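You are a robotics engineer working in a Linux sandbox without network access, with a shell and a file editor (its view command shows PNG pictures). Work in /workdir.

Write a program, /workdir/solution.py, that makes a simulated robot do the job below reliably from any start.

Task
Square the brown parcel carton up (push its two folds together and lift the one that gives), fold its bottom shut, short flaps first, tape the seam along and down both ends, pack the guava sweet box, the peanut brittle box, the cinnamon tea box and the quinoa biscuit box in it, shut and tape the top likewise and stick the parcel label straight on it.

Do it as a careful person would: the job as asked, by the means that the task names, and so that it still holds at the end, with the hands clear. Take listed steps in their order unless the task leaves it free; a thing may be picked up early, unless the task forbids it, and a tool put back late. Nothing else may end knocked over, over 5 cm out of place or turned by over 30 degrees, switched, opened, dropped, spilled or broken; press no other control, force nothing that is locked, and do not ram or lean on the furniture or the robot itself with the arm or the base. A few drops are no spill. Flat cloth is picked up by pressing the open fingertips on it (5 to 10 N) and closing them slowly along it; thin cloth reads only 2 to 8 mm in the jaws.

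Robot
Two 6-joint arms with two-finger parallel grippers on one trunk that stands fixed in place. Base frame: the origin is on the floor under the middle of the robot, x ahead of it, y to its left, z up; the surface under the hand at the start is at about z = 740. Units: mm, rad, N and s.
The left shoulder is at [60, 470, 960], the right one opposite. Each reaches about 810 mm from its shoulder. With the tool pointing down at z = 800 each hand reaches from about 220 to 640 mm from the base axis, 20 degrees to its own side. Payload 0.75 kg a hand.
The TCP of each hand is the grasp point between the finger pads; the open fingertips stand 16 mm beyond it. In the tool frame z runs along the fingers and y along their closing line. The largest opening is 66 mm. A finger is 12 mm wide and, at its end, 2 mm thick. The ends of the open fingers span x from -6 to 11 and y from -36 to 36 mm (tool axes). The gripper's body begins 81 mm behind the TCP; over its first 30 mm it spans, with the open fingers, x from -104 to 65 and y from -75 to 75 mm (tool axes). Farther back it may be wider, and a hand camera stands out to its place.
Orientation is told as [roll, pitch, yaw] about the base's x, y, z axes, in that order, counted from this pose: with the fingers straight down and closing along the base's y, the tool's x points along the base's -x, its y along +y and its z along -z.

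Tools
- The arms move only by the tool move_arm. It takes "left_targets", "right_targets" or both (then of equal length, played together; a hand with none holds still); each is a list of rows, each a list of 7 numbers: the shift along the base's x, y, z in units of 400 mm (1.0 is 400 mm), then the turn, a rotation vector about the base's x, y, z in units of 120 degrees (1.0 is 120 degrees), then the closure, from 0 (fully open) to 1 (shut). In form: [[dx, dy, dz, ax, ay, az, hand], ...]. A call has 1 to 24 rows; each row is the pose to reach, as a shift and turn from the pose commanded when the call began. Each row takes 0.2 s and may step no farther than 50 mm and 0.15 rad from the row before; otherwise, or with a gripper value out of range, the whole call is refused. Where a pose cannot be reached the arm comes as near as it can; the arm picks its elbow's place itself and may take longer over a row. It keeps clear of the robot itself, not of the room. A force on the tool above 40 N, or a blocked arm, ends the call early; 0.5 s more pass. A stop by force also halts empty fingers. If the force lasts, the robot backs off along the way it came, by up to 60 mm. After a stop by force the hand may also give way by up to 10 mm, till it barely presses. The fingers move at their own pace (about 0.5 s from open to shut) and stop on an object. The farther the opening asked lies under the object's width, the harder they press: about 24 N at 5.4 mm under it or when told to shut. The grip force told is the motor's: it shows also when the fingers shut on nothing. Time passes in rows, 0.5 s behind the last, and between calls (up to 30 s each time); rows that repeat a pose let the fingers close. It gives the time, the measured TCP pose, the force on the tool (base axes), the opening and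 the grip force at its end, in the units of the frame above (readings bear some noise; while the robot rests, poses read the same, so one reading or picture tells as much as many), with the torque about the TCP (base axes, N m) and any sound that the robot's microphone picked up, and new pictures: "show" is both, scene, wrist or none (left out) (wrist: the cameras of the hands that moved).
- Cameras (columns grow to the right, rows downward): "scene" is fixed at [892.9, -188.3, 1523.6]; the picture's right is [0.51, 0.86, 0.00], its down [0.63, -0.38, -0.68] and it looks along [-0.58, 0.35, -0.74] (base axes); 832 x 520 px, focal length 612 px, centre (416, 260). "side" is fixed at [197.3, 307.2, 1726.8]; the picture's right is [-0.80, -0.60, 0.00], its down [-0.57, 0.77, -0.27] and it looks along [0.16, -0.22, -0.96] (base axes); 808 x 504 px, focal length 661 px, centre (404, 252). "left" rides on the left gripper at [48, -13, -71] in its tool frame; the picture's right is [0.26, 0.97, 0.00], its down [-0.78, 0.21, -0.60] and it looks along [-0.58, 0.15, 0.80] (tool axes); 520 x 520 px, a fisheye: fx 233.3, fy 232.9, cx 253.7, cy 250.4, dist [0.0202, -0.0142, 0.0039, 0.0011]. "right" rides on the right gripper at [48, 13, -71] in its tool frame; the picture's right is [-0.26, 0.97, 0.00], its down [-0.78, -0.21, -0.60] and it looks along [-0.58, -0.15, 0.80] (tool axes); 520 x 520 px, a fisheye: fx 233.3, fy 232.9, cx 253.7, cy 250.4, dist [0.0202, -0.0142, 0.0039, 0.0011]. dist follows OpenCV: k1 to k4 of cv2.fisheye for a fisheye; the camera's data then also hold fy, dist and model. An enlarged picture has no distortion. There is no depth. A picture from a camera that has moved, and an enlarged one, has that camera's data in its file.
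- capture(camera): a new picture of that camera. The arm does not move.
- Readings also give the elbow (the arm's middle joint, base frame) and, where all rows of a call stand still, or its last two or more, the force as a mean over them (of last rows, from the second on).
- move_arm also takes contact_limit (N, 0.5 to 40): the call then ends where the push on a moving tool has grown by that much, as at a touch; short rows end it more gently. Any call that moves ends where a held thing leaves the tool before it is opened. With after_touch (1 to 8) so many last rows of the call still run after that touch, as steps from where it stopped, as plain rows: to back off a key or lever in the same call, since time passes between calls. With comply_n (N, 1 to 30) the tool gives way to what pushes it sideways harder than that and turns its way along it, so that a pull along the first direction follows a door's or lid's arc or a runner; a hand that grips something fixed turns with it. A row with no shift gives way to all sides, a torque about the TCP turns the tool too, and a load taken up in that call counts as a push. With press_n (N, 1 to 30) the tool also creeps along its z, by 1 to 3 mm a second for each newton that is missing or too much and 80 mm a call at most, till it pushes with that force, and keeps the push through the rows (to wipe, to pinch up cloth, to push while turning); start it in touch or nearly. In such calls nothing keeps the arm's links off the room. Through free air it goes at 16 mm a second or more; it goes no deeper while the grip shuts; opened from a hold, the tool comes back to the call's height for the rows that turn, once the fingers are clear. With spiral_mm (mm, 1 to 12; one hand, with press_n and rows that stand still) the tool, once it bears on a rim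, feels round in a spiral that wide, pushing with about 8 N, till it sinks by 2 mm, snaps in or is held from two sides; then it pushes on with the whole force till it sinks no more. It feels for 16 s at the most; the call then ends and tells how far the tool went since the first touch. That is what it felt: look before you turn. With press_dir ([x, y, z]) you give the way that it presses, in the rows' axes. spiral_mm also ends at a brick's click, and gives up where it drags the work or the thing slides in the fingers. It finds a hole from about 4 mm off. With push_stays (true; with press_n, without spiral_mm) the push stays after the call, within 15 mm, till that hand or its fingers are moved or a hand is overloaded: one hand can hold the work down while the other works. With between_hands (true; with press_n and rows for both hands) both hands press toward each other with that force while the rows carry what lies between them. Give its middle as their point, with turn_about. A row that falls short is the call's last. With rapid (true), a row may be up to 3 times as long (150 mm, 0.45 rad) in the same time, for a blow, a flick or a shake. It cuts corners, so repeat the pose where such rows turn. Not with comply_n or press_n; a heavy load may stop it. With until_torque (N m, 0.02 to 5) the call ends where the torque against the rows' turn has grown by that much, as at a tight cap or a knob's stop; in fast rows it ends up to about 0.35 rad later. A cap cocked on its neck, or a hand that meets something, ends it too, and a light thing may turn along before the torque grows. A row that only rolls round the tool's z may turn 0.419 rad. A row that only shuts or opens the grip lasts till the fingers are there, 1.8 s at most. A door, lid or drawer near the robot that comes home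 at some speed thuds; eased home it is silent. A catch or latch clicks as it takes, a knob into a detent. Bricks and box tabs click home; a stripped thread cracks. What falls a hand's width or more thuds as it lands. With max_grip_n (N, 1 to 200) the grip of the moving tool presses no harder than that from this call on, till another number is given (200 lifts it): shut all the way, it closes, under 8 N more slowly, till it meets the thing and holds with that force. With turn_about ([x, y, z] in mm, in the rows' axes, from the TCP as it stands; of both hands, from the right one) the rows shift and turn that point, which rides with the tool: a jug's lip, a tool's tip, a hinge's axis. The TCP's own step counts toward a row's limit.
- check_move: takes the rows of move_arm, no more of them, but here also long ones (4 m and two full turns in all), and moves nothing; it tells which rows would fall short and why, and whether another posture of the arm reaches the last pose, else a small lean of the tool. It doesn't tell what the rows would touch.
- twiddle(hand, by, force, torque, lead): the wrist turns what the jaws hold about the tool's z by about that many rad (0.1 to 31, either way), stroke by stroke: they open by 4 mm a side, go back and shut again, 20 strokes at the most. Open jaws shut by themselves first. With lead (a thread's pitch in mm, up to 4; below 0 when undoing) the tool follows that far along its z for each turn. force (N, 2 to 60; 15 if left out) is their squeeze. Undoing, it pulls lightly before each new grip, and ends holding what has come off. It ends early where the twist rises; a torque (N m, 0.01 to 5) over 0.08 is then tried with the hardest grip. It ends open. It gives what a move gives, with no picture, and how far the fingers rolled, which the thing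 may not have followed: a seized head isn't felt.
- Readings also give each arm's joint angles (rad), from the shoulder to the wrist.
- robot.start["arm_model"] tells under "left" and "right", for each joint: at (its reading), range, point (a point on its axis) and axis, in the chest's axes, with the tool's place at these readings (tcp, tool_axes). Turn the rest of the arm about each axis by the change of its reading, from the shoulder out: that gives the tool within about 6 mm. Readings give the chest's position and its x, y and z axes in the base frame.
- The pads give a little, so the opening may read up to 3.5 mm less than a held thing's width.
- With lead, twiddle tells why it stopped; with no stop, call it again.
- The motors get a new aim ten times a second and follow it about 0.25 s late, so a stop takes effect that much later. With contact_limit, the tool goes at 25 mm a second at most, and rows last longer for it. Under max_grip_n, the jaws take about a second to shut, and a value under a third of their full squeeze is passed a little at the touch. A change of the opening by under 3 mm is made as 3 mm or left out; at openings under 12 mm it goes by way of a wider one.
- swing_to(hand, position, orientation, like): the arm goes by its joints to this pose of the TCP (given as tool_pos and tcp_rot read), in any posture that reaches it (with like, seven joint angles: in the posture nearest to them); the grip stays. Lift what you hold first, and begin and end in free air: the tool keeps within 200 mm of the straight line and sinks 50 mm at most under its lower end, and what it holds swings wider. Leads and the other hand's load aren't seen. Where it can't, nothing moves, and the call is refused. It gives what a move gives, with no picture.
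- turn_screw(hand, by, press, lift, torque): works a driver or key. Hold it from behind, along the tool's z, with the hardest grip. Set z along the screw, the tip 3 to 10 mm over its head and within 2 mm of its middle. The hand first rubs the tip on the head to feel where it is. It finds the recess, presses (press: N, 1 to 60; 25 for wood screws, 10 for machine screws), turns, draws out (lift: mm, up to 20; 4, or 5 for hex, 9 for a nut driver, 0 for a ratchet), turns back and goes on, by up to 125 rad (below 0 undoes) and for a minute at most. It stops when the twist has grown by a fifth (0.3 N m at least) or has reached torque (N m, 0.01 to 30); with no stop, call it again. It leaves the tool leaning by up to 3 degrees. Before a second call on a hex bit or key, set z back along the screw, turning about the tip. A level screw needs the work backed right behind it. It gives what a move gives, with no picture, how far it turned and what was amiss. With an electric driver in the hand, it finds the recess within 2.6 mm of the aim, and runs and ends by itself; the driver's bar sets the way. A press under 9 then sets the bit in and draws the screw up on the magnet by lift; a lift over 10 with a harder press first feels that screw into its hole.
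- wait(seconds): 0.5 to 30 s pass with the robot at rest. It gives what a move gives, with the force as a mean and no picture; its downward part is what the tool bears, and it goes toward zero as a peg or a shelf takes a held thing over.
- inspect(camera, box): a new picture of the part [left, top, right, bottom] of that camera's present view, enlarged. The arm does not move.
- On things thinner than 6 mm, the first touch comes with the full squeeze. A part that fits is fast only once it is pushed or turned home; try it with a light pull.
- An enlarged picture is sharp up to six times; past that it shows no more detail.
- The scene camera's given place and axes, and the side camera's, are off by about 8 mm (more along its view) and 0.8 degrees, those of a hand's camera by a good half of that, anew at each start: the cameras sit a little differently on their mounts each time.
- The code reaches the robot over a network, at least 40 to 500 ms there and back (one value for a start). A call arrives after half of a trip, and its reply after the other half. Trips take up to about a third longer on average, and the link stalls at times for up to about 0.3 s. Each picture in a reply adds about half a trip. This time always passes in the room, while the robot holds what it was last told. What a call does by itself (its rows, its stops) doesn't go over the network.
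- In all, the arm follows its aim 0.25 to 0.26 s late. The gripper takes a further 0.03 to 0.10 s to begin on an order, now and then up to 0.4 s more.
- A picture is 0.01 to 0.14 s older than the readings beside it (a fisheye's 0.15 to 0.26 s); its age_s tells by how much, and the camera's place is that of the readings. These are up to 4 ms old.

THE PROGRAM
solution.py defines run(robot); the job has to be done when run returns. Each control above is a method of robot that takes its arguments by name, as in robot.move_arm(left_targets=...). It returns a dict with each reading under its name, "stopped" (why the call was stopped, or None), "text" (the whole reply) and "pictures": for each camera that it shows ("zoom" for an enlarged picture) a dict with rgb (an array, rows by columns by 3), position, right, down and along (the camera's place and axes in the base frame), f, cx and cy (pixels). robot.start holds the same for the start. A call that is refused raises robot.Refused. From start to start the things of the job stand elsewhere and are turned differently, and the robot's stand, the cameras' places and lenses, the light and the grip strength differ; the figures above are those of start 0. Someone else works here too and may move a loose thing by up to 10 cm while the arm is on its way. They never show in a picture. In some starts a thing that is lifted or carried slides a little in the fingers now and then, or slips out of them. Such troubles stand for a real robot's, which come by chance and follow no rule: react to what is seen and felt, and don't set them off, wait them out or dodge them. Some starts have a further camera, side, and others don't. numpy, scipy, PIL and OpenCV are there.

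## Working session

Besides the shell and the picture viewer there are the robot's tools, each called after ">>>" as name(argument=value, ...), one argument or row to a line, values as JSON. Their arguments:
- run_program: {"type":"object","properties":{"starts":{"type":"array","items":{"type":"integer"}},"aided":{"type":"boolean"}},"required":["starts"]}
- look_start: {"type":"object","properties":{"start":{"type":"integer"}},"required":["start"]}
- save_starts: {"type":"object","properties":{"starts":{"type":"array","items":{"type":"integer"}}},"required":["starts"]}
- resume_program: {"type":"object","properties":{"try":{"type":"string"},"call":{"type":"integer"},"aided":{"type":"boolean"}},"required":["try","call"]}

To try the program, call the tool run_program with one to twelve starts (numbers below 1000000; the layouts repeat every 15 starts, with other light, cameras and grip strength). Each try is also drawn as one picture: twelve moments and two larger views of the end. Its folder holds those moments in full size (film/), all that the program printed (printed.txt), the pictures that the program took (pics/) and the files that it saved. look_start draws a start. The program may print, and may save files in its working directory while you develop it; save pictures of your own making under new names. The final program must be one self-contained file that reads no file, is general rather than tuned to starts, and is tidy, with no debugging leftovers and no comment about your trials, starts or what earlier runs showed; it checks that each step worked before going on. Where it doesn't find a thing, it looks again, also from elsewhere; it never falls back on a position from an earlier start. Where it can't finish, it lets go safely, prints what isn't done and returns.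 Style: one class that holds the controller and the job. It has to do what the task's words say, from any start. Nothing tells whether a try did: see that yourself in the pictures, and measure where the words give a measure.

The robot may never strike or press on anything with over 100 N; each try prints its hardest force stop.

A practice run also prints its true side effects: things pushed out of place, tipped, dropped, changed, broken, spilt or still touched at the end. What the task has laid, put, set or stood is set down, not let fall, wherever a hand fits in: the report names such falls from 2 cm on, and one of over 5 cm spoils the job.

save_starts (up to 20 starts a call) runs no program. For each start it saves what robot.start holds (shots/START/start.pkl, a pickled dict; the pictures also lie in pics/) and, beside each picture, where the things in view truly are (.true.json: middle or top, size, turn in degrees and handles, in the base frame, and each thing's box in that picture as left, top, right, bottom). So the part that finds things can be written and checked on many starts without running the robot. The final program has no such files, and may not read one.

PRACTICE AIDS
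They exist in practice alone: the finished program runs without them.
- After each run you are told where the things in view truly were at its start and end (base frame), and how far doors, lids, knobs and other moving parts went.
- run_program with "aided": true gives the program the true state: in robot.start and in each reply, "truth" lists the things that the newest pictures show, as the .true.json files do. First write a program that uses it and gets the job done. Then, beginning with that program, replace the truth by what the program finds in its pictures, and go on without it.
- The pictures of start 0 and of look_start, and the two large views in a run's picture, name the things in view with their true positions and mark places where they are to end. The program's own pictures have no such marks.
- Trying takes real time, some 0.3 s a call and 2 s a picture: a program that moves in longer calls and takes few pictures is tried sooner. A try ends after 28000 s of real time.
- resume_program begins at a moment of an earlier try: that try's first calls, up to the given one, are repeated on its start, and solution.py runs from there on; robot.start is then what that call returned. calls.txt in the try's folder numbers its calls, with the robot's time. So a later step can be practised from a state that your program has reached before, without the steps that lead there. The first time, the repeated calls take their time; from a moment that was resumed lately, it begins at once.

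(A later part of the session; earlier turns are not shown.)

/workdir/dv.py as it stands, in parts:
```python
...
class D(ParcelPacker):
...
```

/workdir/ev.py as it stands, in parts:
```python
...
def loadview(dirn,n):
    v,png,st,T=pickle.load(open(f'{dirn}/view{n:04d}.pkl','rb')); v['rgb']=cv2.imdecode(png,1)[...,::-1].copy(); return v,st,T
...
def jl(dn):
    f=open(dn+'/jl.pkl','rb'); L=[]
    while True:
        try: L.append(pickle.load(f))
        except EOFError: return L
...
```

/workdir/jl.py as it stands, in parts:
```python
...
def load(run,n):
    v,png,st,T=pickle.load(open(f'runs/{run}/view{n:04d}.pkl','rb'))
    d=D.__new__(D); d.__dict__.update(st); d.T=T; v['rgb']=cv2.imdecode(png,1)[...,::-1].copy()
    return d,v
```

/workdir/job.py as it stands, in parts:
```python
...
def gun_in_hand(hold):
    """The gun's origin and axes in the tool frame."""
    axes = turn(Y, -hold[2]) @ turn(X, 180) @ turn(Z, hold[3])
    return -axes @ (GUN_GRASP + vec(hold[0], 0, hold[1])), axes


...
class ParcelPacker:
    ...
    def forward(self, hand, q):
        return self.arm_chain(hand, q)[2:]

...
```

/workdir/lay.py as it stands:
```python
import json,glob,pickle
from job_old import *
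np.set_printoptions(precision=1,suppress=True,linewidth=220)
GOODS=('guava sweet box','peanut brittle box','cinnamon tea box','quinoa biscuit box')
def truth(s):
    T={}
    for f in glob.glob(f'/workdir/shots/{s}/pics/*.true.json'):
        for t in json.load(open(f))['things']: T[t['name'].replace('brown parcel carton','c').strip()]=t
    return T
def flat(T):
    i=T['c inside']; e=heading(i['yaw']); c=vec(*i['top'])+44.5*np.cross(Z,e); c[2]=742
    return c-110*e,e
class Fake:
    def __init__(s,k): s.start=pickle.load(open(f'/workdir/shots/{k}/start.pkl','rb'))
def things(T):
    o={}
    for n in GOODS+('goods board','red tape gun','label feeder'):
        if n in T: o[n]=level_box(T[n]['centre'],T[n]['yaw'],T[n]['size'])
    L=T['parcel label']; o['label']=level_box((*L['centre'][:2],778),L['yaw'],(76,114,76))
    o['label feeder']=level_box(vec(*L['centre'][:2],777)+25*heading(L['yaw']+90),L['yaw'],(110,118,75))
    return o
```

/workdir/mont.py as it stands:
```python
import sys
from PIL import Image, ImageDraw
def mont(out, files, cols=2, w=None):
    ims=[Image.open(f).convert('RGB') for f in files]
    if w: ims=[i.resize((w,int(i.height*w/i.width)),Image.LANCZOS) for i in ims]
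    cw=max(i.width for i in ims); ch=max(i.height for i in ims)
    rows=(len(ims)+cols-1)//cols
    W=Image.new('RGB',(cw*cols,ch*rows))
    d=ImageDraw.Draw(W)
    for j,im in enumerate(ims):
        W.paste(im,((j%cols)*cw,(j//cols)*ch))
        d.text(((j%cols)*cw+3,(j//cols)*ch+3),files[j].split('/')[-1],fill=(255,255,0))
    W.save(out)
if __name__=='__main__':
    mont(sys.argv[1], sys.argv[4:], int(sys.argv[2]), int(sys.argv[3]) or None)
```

```bash
cd /workdir && cat ev.py | head -60; cat > t56.py <<'E'
from ev import *
import sys
for run,calls in (('075_start16',(433,434,435,496,497)),('075_start22',(685,686)),('077_start33',(679,)),('077_start40',(825,826))):
    d=D.__new__(D); d.shift={h:np.zeros(3) for h in HANDS}
    f=open(f'runs/{run}/jl.pkl','rb'); print(run)
    while 1:
        try: r=pickle.load(f)
        except EOFError: break
        if r[1]=='left' and (r[0] in calls or r[0]-1 in calls[-1:]):
            print(' call',r[0],r[8],len(r[9]) if len(r)>9 else '')
            if len(r)>9:
                for i,q in enumerate(r[9]):
                    p,R=d.forward('left',q); o,a=gun_in_hand(GUN_HOLD); G=R@a
                    if i%2==0: print('   ',i+1,p,'gun x',np.round(G[:,0],2).tolist(),'z',np.round(G[:,2],2).tolist(),'roller',p+R@(o+a@GUN_ROLLER))
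E
python3 t56.py
```

```text
"""offline re-evaluation of recorded finds"""
from dv import *
import lay
def loadview(dirn,n):
    v,png,st,T=pickle.load(open(f'{dirn}/view{n:04d}.pkl','rb')); v['rgb']=cv2.imdecode(png,1)[...,::-1].copy(); return v,st,T
def mk(st):
    d=ParcelPacker(lay.Fake(0)); d.__dict__.update({k:v for k,v in st.items()}); return d
def loadfind(f):
    name,ns,shapes,radius,st,T,who=pickle.load(open(f,'rb')); d=mk(st)
    return d,name,[d.place(loadview(os.path.dirname(f),n)[0]) for n in ns],shapes,radius,T,who
def overlay(d,views,faces,out,maps=None,truth=None):
    ims=[]
    for i,v in enumerate(views):
        im=v['rgb'][...,::-1].copy()
        for F,c in((truth,(255,0,0)),(faces,(0,255,0))):
            if F is not None: cv2.drawContours(im,cv2.findContours(d.silhouette(v,F),cv2.RETR_LIST,cv2.CHAIN_APPROX_NONE)[0],-1,c,1)
        ims.append(im)
        if maps: ims.append(cv2.cvtColor((127+127*maps[i]).astype(np.uint8),cv2.COLOR_GRAY2BGR))
    cv2.imwrite(out,np.hstack(ims))
def jl(dn):
    f=open(dn+'/jl.pkl','rb'); L=[]
    while True:
        try: L.append(pickle.load(f))
        except EOFError: return L
def laststate(dn,before=9999):
    n=max(int(f[-8:-4]) for f in glob.glob(dn+'/view*.pkl') if int(f[-8:-4])<=before); return mk(loadview(dn,n)[1])
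075_start16
 call 434 travel 21
    1 [ 478.1  524.6 1162.6] gun x [-0.0, -0.52, -0.85] z [-1.0, 0.08, -0.05] roller [478.6 449.2 976.7]
    3 [ 475.9  529.2 1149.8] gun x [0.02, -0.61, -0.8] z [-1.0, -0.09, 0.04] roller [475.2 434.4 973.1]
    5 [ 472.9  533.9 1136.7] gun x [0.07, -0.68, -0.73] z [-0.96, -0.24, 0.13] roller [475.9 420.6 971.2]
    7 [ 468.9  538.5 1123.3] gun x [0.14, -0.74, -0.66] z [-0.9, -0.37, 0.24] roller [480.4 409.  970.6]
    9 [ 464.1  543.1 1109.6] gun x [0.22, -0.78, -0.59] z [-0.8, -0.48, 0.34] roller [488.4 400.4 970.7]
    11 [ 458.4  547.6 1095.7] gun x [0.32, -0.8, -0.52] z [-0.69, -0.57, 0.45] roller [499.1 395.7 971.1]
    13 [ 451.8  552.  1081.6] gun x [0.42, -0.79, -0.45] z [-0.57, -0.62, 0.55] roller [511.8 395.5 971.4]
    15 [ 444.4  556.2 1067.3] gun x [0.53, -0.75, -0.39] z [-0.43, -0.63, 0.64] roller [525.5 400.1 971. ]
    17 [ 436.   560.2 1053. ] gun x [0.64, -0.69, -0.33] z [-0.3, -0.62, 0.73] roller [539.1 409.7 969.6]
    19 [ 426.9  564.  1038.7] gun x [0.74, -0.61, -0.29] z [-0.17, -0.57, 0.8] roller [551.5 424.1 967.1]
    21 [ 416.9  567.6 1024.4] gun x [0.82, -0.51, -0.25] z [-0.05, -0.5, 0.86] roller [561.9 443.2 963.1]
 call 435 travel 21
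    1 [ 411.6  569.2 1017.3] gun x [0.86, -0.45, -0.23] z [-0.0, -0.46, 0.89] roller [565.9 454.3 960.5]
    3 [ 400.5  572.3 1003.2] gun x [0.92, -0.32, -0.21] z [0.09, -0.35, 0.93] roller [571.3 479.3 954.2]
    5 [388.6 575.1 989.2] gun x [0.96, -0.19, -0.19] z [0.15, -0.24, 0.96] roller [572.4 507.2 946.3]
    7 [376.1 577.6 975.4] gun x [0.98, -0.04, -0.19] z [0.18, -0.11, 0.98] roller [568.7 537.1 936.9]
    9 [362.9 579.7 961.9] gun x [0.98, 0.1, -0.19] z [0.19, 0.02, 0.98] roller [559.9 568.2 926. ]
    11 [379.8 576.4 951.2] gun x [0.98, 0.06, -0.17] z [0.17, 0.04, 0.99] roller [577.2 556.9 921. ]
    13 [408.2 579.8 924.9] gun x [0.99, 0.04, -0.13] z [0.13, 0.06, 0.99] roller [606.  555.5 902.2]
    15 [425.5 592.5 887.4] gun x [0.99, 0.07, -0.14] z [0.14, 0.04, 0.99] roller [623.5 573.8 862. ]
    17 [428.8 601.8 858. ] gun x [0.98, 0.1, -0.18] z [0.18, 0.02, 0.98] roller [626.1 589.1 824.4]
    19 [428.7 603.5 851.9] gun x [0.98, 0.1, -0.19] z [0.19, 0.02, 0.98] roller [625.7 592.1 816. ]
    21 [428.7 603.5 851.9] gun x [0.98, 0.1, -0.19] z [0.19, 0.02, 0.98] roller [625.7 592.1 816. ]
 call 497 travel 21
    1 [ 478.7  529.4 1154.4] gun x [-0.02, -0.42, -0.91] z [-0.99, 0.16, -0.05] roller [477.6 475.5 961.2]
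    3 [ 477.5  538.5 1121.1] gun x [-0.07, -0.29, -0.95] z [-0.98, 0.19, 0.02] roller [466.3 511.2 922.6]
    5 [ 474.2  547.9 1090.5] gun x [-0.13, -0.15, -0.98] z [-0.97, 0.22, 0.09] roller [453.7 548.9 891. ]
    7 [ 469.6  557.4 1063.1] gun x [-0.17, -0.01, -0.98] z [-0.95, 0.25, 0.17] roller [441.5 587.7 866.9]
    9 [ 464.4  566.7 1039.1] gun x [-0.21, 0.15, -0.97] z [-0.93, 0.29, 0.24] roller [431.6 626.4 850.4]
    11 [ 459.2  575.5 1018.3] gun x [-0.23, 0.3, -0.93] z [-0.89, 0.33, 0.32] roller [425.6 663.7 841.3]
    13 [ 454.8  583.4 1000.6] gun x [-0.22, 0.44, -0.87] z [-0.84, 0.37, 0.4] roller [424.9 698.1 838.8]
    15 [451.5 589.7 985.7] gun x [-0.2, 0.58, -0.79] z [-0.77, 0.4, 0.49] roller [430.4 727.8 841.8]
    17 [449.5 594.1 973.2] gun x [-0.14, 0.7, -0.7] z [-0.7, 0.43, 0.57] roller [442.4 751.3 848.8]
    19 [448.9 596.  962.3] gun x [-0.06, 0.79, -0.61] z [-0.61, 0.45, 0.65] roller [460.5 767.  858.2]
    21 [449.5 595.  952.6] gun x [0.04, 0.86, -0.51] z [-0.51, 0.45, 0.73] roller [484.  773.6 868.1]
075_start22
 call 685 travel 18
    1 [ 484.6  522.5 1089.6] gun x [-0.01, -0.51, -0.86] z [-0.99, 0.1, -0.05] roller [483.9 450.  902.7]
    3 [ 486.2  521.6 1078.1] gun x [0.02, -0.61, -0.79] z [-1.0, -0.04, 0.01] roller [486.7 425.5 902.1]
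    5 [ 486.9  521.7 1066. ] gun x [0.07, -0.7, -0.71] z [-0.98, -0.18, 0.09] roller [492.3 403.7 903.9]
    7 [ 486.5  522.5 1053.4] gun x [0.13, -0.78, -0.61] z [-0.94, -0.3, 0.18] roller [500.5 385.6 907.5]
    9 [ 484.9  524.3 1040. ] gun x [0.21, -0.83, -0.52] z [-0.87, -0.4, 0.29] roller [511.1 372.  912.1]
    11 [ 481.9  526.7 1025.9] gun x [0.31, -0.85, -0.42] z [-0.78, -0.48, 0.4] roller [523.8 363.7 916.8]
    13 [ 477.5  529.8 1011.1] gun x [0.41, -0.85, -0.33] z [-0.67, -0.53, 0.52] roller [537.9 361.2 920.7]
    15 [471.5 533.4 995.6] gun x [0.52, -0.82, -0.26] z [-0.55, -0.55, 0.63] roller [552.4 364.9 922.8]
    17 [463.7 537.4 979.3] gun x [0.63, -0.75, -0.19] z [-0.42, -0.53, 0.74] roller [566.3 374.8 922.2]
 call 686 travel 18
    1 [453.9 541.5 962.4] gun x [0.73, -0.67, -0.14] z [-0.28, -0.49, 0.82] roller [578.5 390.7 918. ]
    3 [442.2 545.8 945.1] gun x [0.82, -0.55, -0.12] z [-0.15, -0.42, 0.9] roller [587.6 412.2 909.8]
    5 [428.3 549.9 927.3] gun x [0.9, -0.42, -0.11] z [-0.03, -0.32, 0.95] roller [592.3 438.4 897.1]
    7 [412.1 553.7 909.3] gun x [0.95, -0.28, -0.13] z [0.07, -0.2, 0.98] roller [591.3 468.5 880. ]
    9 [393.7 557.  891.4] gun x [0.98, -0.12, -0.17] z [0.16, -0.08, 0.98] roller [583.5 501.1 858.7]
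    11 [383.6 558.4 882.5] gun x [0.98, -0.04, -0.19] z [0.19, -0.01, 0.98] roller [576.8 518.  846.7]
    13 [404.7 557.2 861. ] gun x [0.98, -0.05, -0.19] z [0.19, -0.01, 0.98] roller [597.9 516.1 825.9]
    15 [409.3 557.2 854.5] gun x [0.98, -0.04, -0.19] z [0.19, -0.01, 0.98] roller [602.4 516.6 818.9]
    17 [410.3 557.3 852.8] gun x [0.98, -0.04, -0.19] z [0.19, -0.01, 0.98] roller [603.5 516.8 817. ]
077_start33
 call 680 lose 1
    1 [ 459.   605.6 1006.9] gun x [-0.32, 0.04, -0.95] z [-0.93, 0.16, 0.32] roller [398.9 644.7 819.6]
 call 680 travel 20
    1 [ 481.4  541.6 1081.6] gun x [-0.11, -0.38, -0.92] z [-0.97, 0.22, 0.02] roller [463.6 494.6 887.5]
    3 [ 472.6  566.1 1044.1] gun x [-0.2, -0.22, -0.95] z [-0.97, 0.2, 0.16] roller [436.  552.7 847.3]
    5 [ 462.4  592.5 1013.9] gun x [-0.28, -0.05, -0.96] z [-0.95, 0.17, 0.27] roller [409.2 614.  821.7]
    7 [452.7 619.6 991.2] gun x [-0.35, 0.13, -0.93] z [-0.92, 0.14, 0.37] roller [386.7 676.1 810.4]
    9 [445.1 645.9 975.7] gun x [-0.4, 0.3, -0.87] z [-0.89, 0.11, 0.45] roller [371.8 736.4 812.5]
    11 [441.1 670.2 966.5] gun x [-0.42, 0.47, -0.77] z [-0.85, 0.09, 0.52] roller [366.6 792.2 825.8]
    13 [441.5 690.9 962.2] gun x [-0.4, 0.63, -0.66] z [-0.82, 0.08, 0.57] roller [372.9 840.7 847.8]
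    15 [446.5 707.  961.3] gun x [-0.36, 0.77, -0.53] z [-0.78, 0.07, 0.62] roller [391.  879.3 875. ]
    17 [456.  717.3 962.1] gun x [-0.27, 0.87, -0.4] z [-0.74, 0.08, 0.67] roller [420.4 906.  904.2]
    19 [469.2 721.3 962.8] gun x [-0.16, 0.95, -0.27] z [-0.69, 0.09, 0.71] roller [459.4 919.2 931.6]
077_start40
 call 825 travel 20
    1 [ 457.2  537.5 1078.3] gun x [-0.13, -0.36, -0.92] z [-0.98, 0.18, 0.07] roller [433.8 495.7 883.6]
    3 [ 447.6  563.5 1042.4] gun x [-0.22, -0.2, -0.95] z [-0.97, 0.15, 0.19] roller [405.1 555.2 846.5]
    5 [ 436.9  591.  1013.9] gun x [-0.31, -0.03, -0.95] z [-0.95, 0.12, 0.3] roller [377.7 617.2 824. ]
    7 [427.  618.8 992.8] gun x [-0.38, 0.15, -0.92] z [-0.92, 0.09, 0.39] roller [355.2 679.5 815.7]
    9 [419.5 645.6 978.7] gun x [-0.42, 0.32, -0.85] z [-0.88, 0.06, 0.46] roller [340.4 739.6 820.2]
    11 [415.8 670.  970.6] gun x [-0.44, 0.49, -0.75] z [-0.85, 0.04, 0.53] roller [335.8 794.9 835.4]
    13 [416.5 690.8 967. ] gun x [-0.43, 0.64, -0.64] z [-0.82, 0.03, 0.58] roller [342.8 842.7 858.6]
    15 [422.  706.8 966.4] gun x [-0.38, 0.78, -0.51] z [-0.78, 0.03, 0.63] roller [361.8 880.6 886.4]
    17 [431.9 717.1 967.1] gun x [-0.29, 0.88, -0.37] z [-0.74, 0.04, 0.67] roller [392.  906.7 915.3]
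    19 [445.4 721.  967.4] gun x [-0.17, 0.95, -0.24] z [-0.7, 0.05, 0.72] roller [431.8 919.5 941.9]
 call 827 lose 13
    1 [509.  573.4 863. ] gun x [0.95, 0.31, -0.05] z [0.05, 0.02, 1.0] roller [706.9 605.  854.6]
    3 [509.4 573.5 877.5] gun x [0.95, 0.31, -0.05] z [0.05, 0.02, 1.0] roller [707.3 605.1 869.1]
    5 [509.7 573.6 891.9] gun x [0.95, 0.31, -0.05] z [0.05, 0.02, 1.0] roller [707.6 605.2 883.6]
    7 [510.1 573.7 906.4] gun x [0.95, 0.31, -0.05] z [0.05, 0.02, 1.0] roller [708.  605.3 898. ]
    9 [510.4 573.9 920.8] gun x [0.95, 0.31, -0.05] z [0.05, 0.02, 1.0] roller [708.3 605.4 912.5]
    11 [510.8 574.  935.3] gun x [0.95, 0.31, -0.05] z [0.05, 0.02, 1.0] roller [708.7 605.5 926.9]
    13 [511.1 574.1 949.8] gun x [0.95, 0.31, -0.05] z [0.05, 0.02, 1.0] roller [709.  605.6 941.4]
 call 827 travel 19
    1 [461.3 718.4 965.8] gun x [-0.03, 0.99, -0.12] z [-0.64, 0.08, 0.76] roller [478.6 918.2 963.2]
    3 [478.1 709.3 961.2] gun x [0.13, 0.99, -0.03] z [-0.58, 0.1, 0.81] roller [528.9 902.8 976.6]
    5 [493.9 694.4 952.8] gun x [0.3, 0.95, 0.05] z [-0.5, 0.12, 0.86] roller [579.1 873.9 980.1]
    7 [507.2 674.5 940.2] gun x [0.48, 0.88, 0.09] z [-0.41, 0.13, 0.9] roller [625.4 833.2 973. ]
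    9 [516.2 651.  923.6] gun x [0.63, 0.77, 0.1] z [-0.3, 0.13, 0.94] roller [664.  782.9 955.1]
    11 [520.  625.2 903.4] gun x [0.77, 0.63, 0.08] z [-0.19, 0.11, 0.98] roller [691.8 725.9 927. ]
    13 [517.6 598.8 880.4] gun x [0.88, 0.48, 0.02] z [-0.07, 0.08, 0.99] roller [706.5 665.4 890.4]
    15 [511.6 579.5 862. ] gun x [0.93, 0.35, -0.03] z [0.02, 0.03, 1.0] roller [708.1 619.8 858.6]
    17 [508.8 573.4 855.8] gun x [0.95, 0.31, -0.05] z [0.05, 0.02, 1.0] roller [706.8 604.9 847.4]
    19 [508.8 573.4 855.8] gun x [0.95, 0.31, -0.05] z [0.05, 0.02, 1.0] roller [706.8 604.9 847.4]
```

```bash
cd /workdir && for r in 075_start16 075_start22 077_start31 077_start35 077_start40; do echo == $r; grep -A200 -m1 "gun has slipped" runs/$r/log.txt | grep "gun\|TROUBLE\|hold\|END\|==" | cut -c1-170 | head -14; done; cat t24.py
```

```text
== 075_start16
 435 TROUBLE the gun has slipped from the left hand [('tape', 1339), ('put_back', 1589), ('travel', 655)]
 443 TROUBLE a move was cut short (out of reach) [('tape', 1332), ('taped', 1269), ('locate', 894)]
 455   loca gun 0 [414.1 498.4  28. ] moved [ -19.5 -109.    22. ] err [-3.5 -0.9  0. ] q83 s94 
 458   conf gun 0 [415.6 500.4  27.8] moved [ 1.5  2.  -0.2] err [-2.   1.1 -0.2] q91 s96 
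 464   hold [ 2.2 -6.  47.5 -0.5] 8829 handle [-0.9 -1.8 -3.9] centre [ 5.9 -0.4 -0. ]
 470   hold [ 2.2 -6.  47.5 -0.5] 8571 handle [-0.9 -1.3 -5.4] centre [ 6.   0.9 -1.6]
 484   hold [ 2.5 -6.  47.5 -3. ] 8924 handle [-1.2  1.4 -3.9] centre [ 5.4  4.  -0.9]
 497 TROUBLE the gun has slipped from the left hand [('tape', 1339), ('put_back', 1589), ('travel', 655)]
 503 TROUBLE a move was cut short (out of reach) [('tape', 1332), ('taped', 1269), ('locate', 894)]
 515   loca gun None [466.5 571.7  28. ] moved [0. 0. 0.] err [-21.8 229.2  74. ] q0 s0 
 517   loca gun None [466.5 571.7  28. ] moved [0. 0. 0.] err [-21.8 229.2  74. ] q44 s0 
 519   loca gun 0 [475.5 306.7 -50. ] moved [   9. -265.  -78.] err [-12.8 -35.8  -4. ] q61 s48 
 519 TROUBLE the left hand has no room for its next move [('tape', 1334), ('take_gun', 1298), ('choose', 609)]
 530   loca gun 0 [457.2 324.  -48.5] moved [-18.2  17.2   1.5] err [-31.1 -18.6  -2.5] q81 s82 
== 075_start22
 686 TROUBLE the gun has slipped from the left hand [('tape', 1339), ('put_back', 1589), ('travel', 655)]
 699 == 19 stick the label on t=1632/1771
 708 TROUBLE a move was cut short (out of reach) [('stick_label', 1528), ('take_label', 1515), ('travel', 655)]
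 770 END stage 20 t=1785
== 077_start31
 224 TROUBLE the gun has slipped from the left hand [('tape', 1400), ('take_gun', 1365), ('move', 490)]
 232   loca gun 0 [375.7 573.4   7.1] moved [-53.2 -33.    0.1] err [-0.5 -1.2  0.1] q93 s94 
 235   conf gun 0 [375.5 573.9   7. ] moved [-0.2  0.5 -0.1] err [-0.7 -0.7  0. ] q92 s96 
 242   hold [ 0.   0.  55.  -0.5] 20252 handle [-7.7 -1.5  4.1] centre [-0.6 -0.3  4.4]
 248   hold [ 0.5  0.  55.  -1.2] 19436 handle [-6.2 -0.8  3.3] centre [0.5 0.4 3.8]
 262   hold [ 0.5 -1.5 54.6 -1.8] 18036 handle [-7.   0.9  3.6] centre [-0.1  1.6  3. ]
 292 == 8 put the tape gun back t=725/833
 295   loca gun 0 [397.5 601.8   6.5] moved [ 5.8 -0.5 -0.5] err [-0.3 -0.3  0.5] q92 s93 
 295 == 9 lay it on its side t=733/840
 316 == 10 stand it upright t=785/909
 337 == 11 pack the guava sweet box t=832/966
 368 == 12 pack the peanut brittle box t=896/1045
 397 TROUBLE neither hand can take the peanut brittle box [('<lambda>', 1751), ('pack', 1549), ('hand_over', 1568)]
 404 == 13 pack the cinnamon tea box t=974/1117
== 077_start35
 734 TROUBLE the gun has slipped from the left hand [('tape', 1400), ('take_gun', 1365), ('move', 490)]
 742   loca gun 0 [364.9 623.2   6.9] moved [-41.5 -15.2   1.6] err [ 0.7  0.6 -0.1] q91 s94 
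 745   conf gun 0 [366.6 624.4   6.5] moved [ 1.8  1.2 -0.4] err [ 2.4  1.8 -0.5] q91 s95 
 751   hold [-5.  -1.  54.2 -0.5] 20678 handle [-9.7 -1.8  0.8] centre [-2.5 -0.7  3.3]
 757   hold [-5.  -1.  54.1  0.5] 19389 handle [-8.  -0.3  2.6] centre [-1.8  0.2  3.5]
 767 TROUBLE a move was cut short (out of reach) [('tape', 1404), ('tape_right', 1447), ('travel', 684)]
 789   loca gun 0 [362.2 632.5   4.2] moved [ 4.2 -4.  -1. ] err [ 0.9  1.  -0.8] q92 s90 
 792   conf gun 0 [363.2 634.    4.6] moved [1.  1.5 0.4] err [ 1.9  2.5 -0.4] q91 s95 
 798   hold [ 2.5  0.  49.5 -0.8] 22033 handle [-5.5 -2.3 -2.7] centre [ 1.  -0.3  0.1]
 804   hold [ 1.5  1.1 48.8  0. ] 19883 handle [-4.8 -0.4  0.3] centre [2.4 0.5 1.8]
 818   hold [-2.5  4.9 48.8 -1. ] 16874 handle [-10.7   0.6   3.3] centre [-3.5 -0.3  1.4]
 847 == 20 put the tape gun back t=2161/2411
 850   loca gun 0 [361.5 637.    4. ] moved [ 3.5  0.5 -1.2] err [ 1.6 -0.   0. ] q90 s88 
 850 == 21 take the label t=2169/2418
== 077_start40
 827 TROUBLE the gun has slipped from the left hand [('tape', 1405), ('put_back', 1692), ('travel', 684)]
 834 TROUBLE a move was cut short (out of reach) [('tape', 1398), ('taped', 1324), ('locate', 927)]
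 844 == 20 put the tape gun back t=1967/2268
 847   loca gun 0 [478.4 476.2  51. ] moved [ -38.  -100.    32.8] err [-33.1  15.5  -2. ] q80 s93 
 849   loca gun 0 [481.4 481.2  51.5] moved [3.  5.  0.5] err [-29.1  19.5  -1.5] q81 s90 
 852   conf gun 0 [482.2 483.2  52.8] moved [0.8 2.  1.2] err [-27.3  22.5  -0.2] q83 s89 
 853 TROUBLE a move was cut short (stopped in row 17 (left hand): the force on the tool passed its limit at 40 N (the readings are from after the stop); the commanded pos
 858   loca gun 0 [482.2 489.2  50.6] moved [ 0.8  8.  -0.9] err [-29.   21.8  -1.4] q80 s90 
 860   loca gun 0 [482.7 487.2  49.9] moved [ 0.5 -2.  -0.8] err [-29.5  20.8  -2.1] q83 s92 
 863   conf gun 0 [481.2 491.   51.5] moved [-1.5  3.8  1.6] err [-26.6  21.9   0.5] q83 s92 
 873   loca gun 0 [490.2 569.5  18.8] moved [10.2  5.2  0.5] err [-12.5  31.7  -0.2] q84 s92 
 873 == 21 take the label t=2036/2339
 890 == 22 lay it on the top t=2069/2375
 900 == 23 stick it on straight t=2097/2428
from ev import *
outs=[]
for i,f in enumerate(sys.argv[1:]):
    d,name,views,shapes,radius,T,who=loadfind(f); old=d.places[name].copy()
    maps=[d.evidence(v,COLOURS[name]) for v in views]
    ParcelPacker.find(d,name,views,shapes,radius)
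    overlay(d,views,placed(d.places[name],d.shapes[name]),f'v/o{i}.png',maps,placed(old,shapes[0])); outs.append(f'v/o{i}.png')
    print(old,d.places[name],d.agreement(views,maps,placed(old,shapes[0])),d.agreement(views,maps,placed(d.places[name],shapes[0])))
os.system('python3 mont.py v/m.png 1 1000 '+' '.join(outs))
```

```bash
cd /workdir && cat mont.py; ls runs/077_start33/find0{699,702,714,806}* runs/077_start40/find0{847,852}* runs/075_start16/find05{19,30}*; python3 - <<'E'
from ev import *
ims=[]
for dn,n in (('runs/077_start33',699),('runs/077_start33',702),('runs/077_start33',806),('runs/077_start40',847),('runs/077_start40',852),('runs/075_start16',530)):
    v,st,T=loadview(dn,n); ims.append(v['rgb'][...,::-1]); print(dn,n,T.get('red tape gun'))
cv2.imwrite('v/m.png',np.vstack([np.hstack(ims[:3]),np.hstack(ims[3:])]))
E
```

```text
import sys
from PIL import Image, ImageDraw
def mont(out, files, cols=2, w=None):
    ims=[Image.open(f).convert('RGB') for f in files]
    if w: ims=[i.resize((w,int(i.height*w/i.width)),Image.LANCZOS) for i in ims]
    cw=max(i.width for i in ims); ch=max(i.height for i in ims)
    rows=(len(ims)+cols-1)//cols
    W=Image.new('RGB',(cw*cols,ch*rows))
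    d=ImageDraw.Draw(W)
    for j,im in enumerate(ims):
        W.paste(im,((j%cols)*cw,(j//cols)*ch))
        d.text(((j%cols)*cw+3,(j//cols)*ch+3),files[j].split('/')[-1],fill=(255,255,0))
    W.save(out)
if __name__=='__main__':
    mont(sys.argv[1], sys.argv[4:], int(sys.argv[2]), int(sys.argv[3]) or None)
runs/075_start16/find0519gu.pkl
runs/075_start16/find0530gu.pkl
runs/077_start33/find0699gu.pkl
runs/077_start33/find0702gu.pkl
runs/077_start33/find0714gu.pkl
runs/077_start33/find0806gu.pkl
runs/077_start40/find0847gu.pkl
runs/077_start40/find0852gu.pkl
runs/077_start33 699 {'name': 'red tape gun', 'centre': [490.0, 482.0, 767.0], 'size': [307.0, 125.0, 58.0], 'yaw': 168.0, 'tilt': 176, 'foot_top_z': [727.0, 807.0], 'handles': [[578.0, 447.0, 761.0]]}
runs/077_start33 702 {'name': 'red tape gun', 'centre': [490.0, 479.0, 767.0], 'size': [307.0, 125.0, 58.0], 'yaw': 168.0, 'tilt': 176, 'foot_top_z': [727.0, 808.0], 'handles': [[578.0, 443.0, 761.0]]}
runs/077_start33 806 {'name': 'red tape gun', 'centre': [564.0, 598.0, 769.0], 'size': [307.0, 125.0, 58.0], 'yaw': 17.0, 'tilt': 0, 'foot_top_z': [740.0, 798.0], 'handles': [[480.0, 555.0, 769.0]]}
runs/077_start40 847 {'name': 'red tape gun', 'centre': [550.0, 540.0, 767.0], 'size': [307.0, 125.0, 58.0], 'yaw': 53.0, 'tilt': 175, 'foot_top_z': [726.0, 809.0], 'handles': [[480.0, 475.0, 761.0]]}
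runs/077_start40 852 {'name': 'red tape gun', 'centre': [548.0, 540.0, 767.0], 'size': [307.0, 125.0, 58.0], 'yaw': 53.0, 'tilt': 176, 'foot_top_z': [728.0, 807.0], 'handles': [[478.0, 476.0, 761.0]]}
runs/075_start16 530 {'name': 'red tape gun', 'centre': [416.0, 393.0, 767.0], 'size': [307.0, 125.0, 58.0], 'yaw': 134.0, 'tilt': 176, 'foot_top_z': [727.0, 808.0], 'handles': [[468.0, 314.0, 761.0]]}
```

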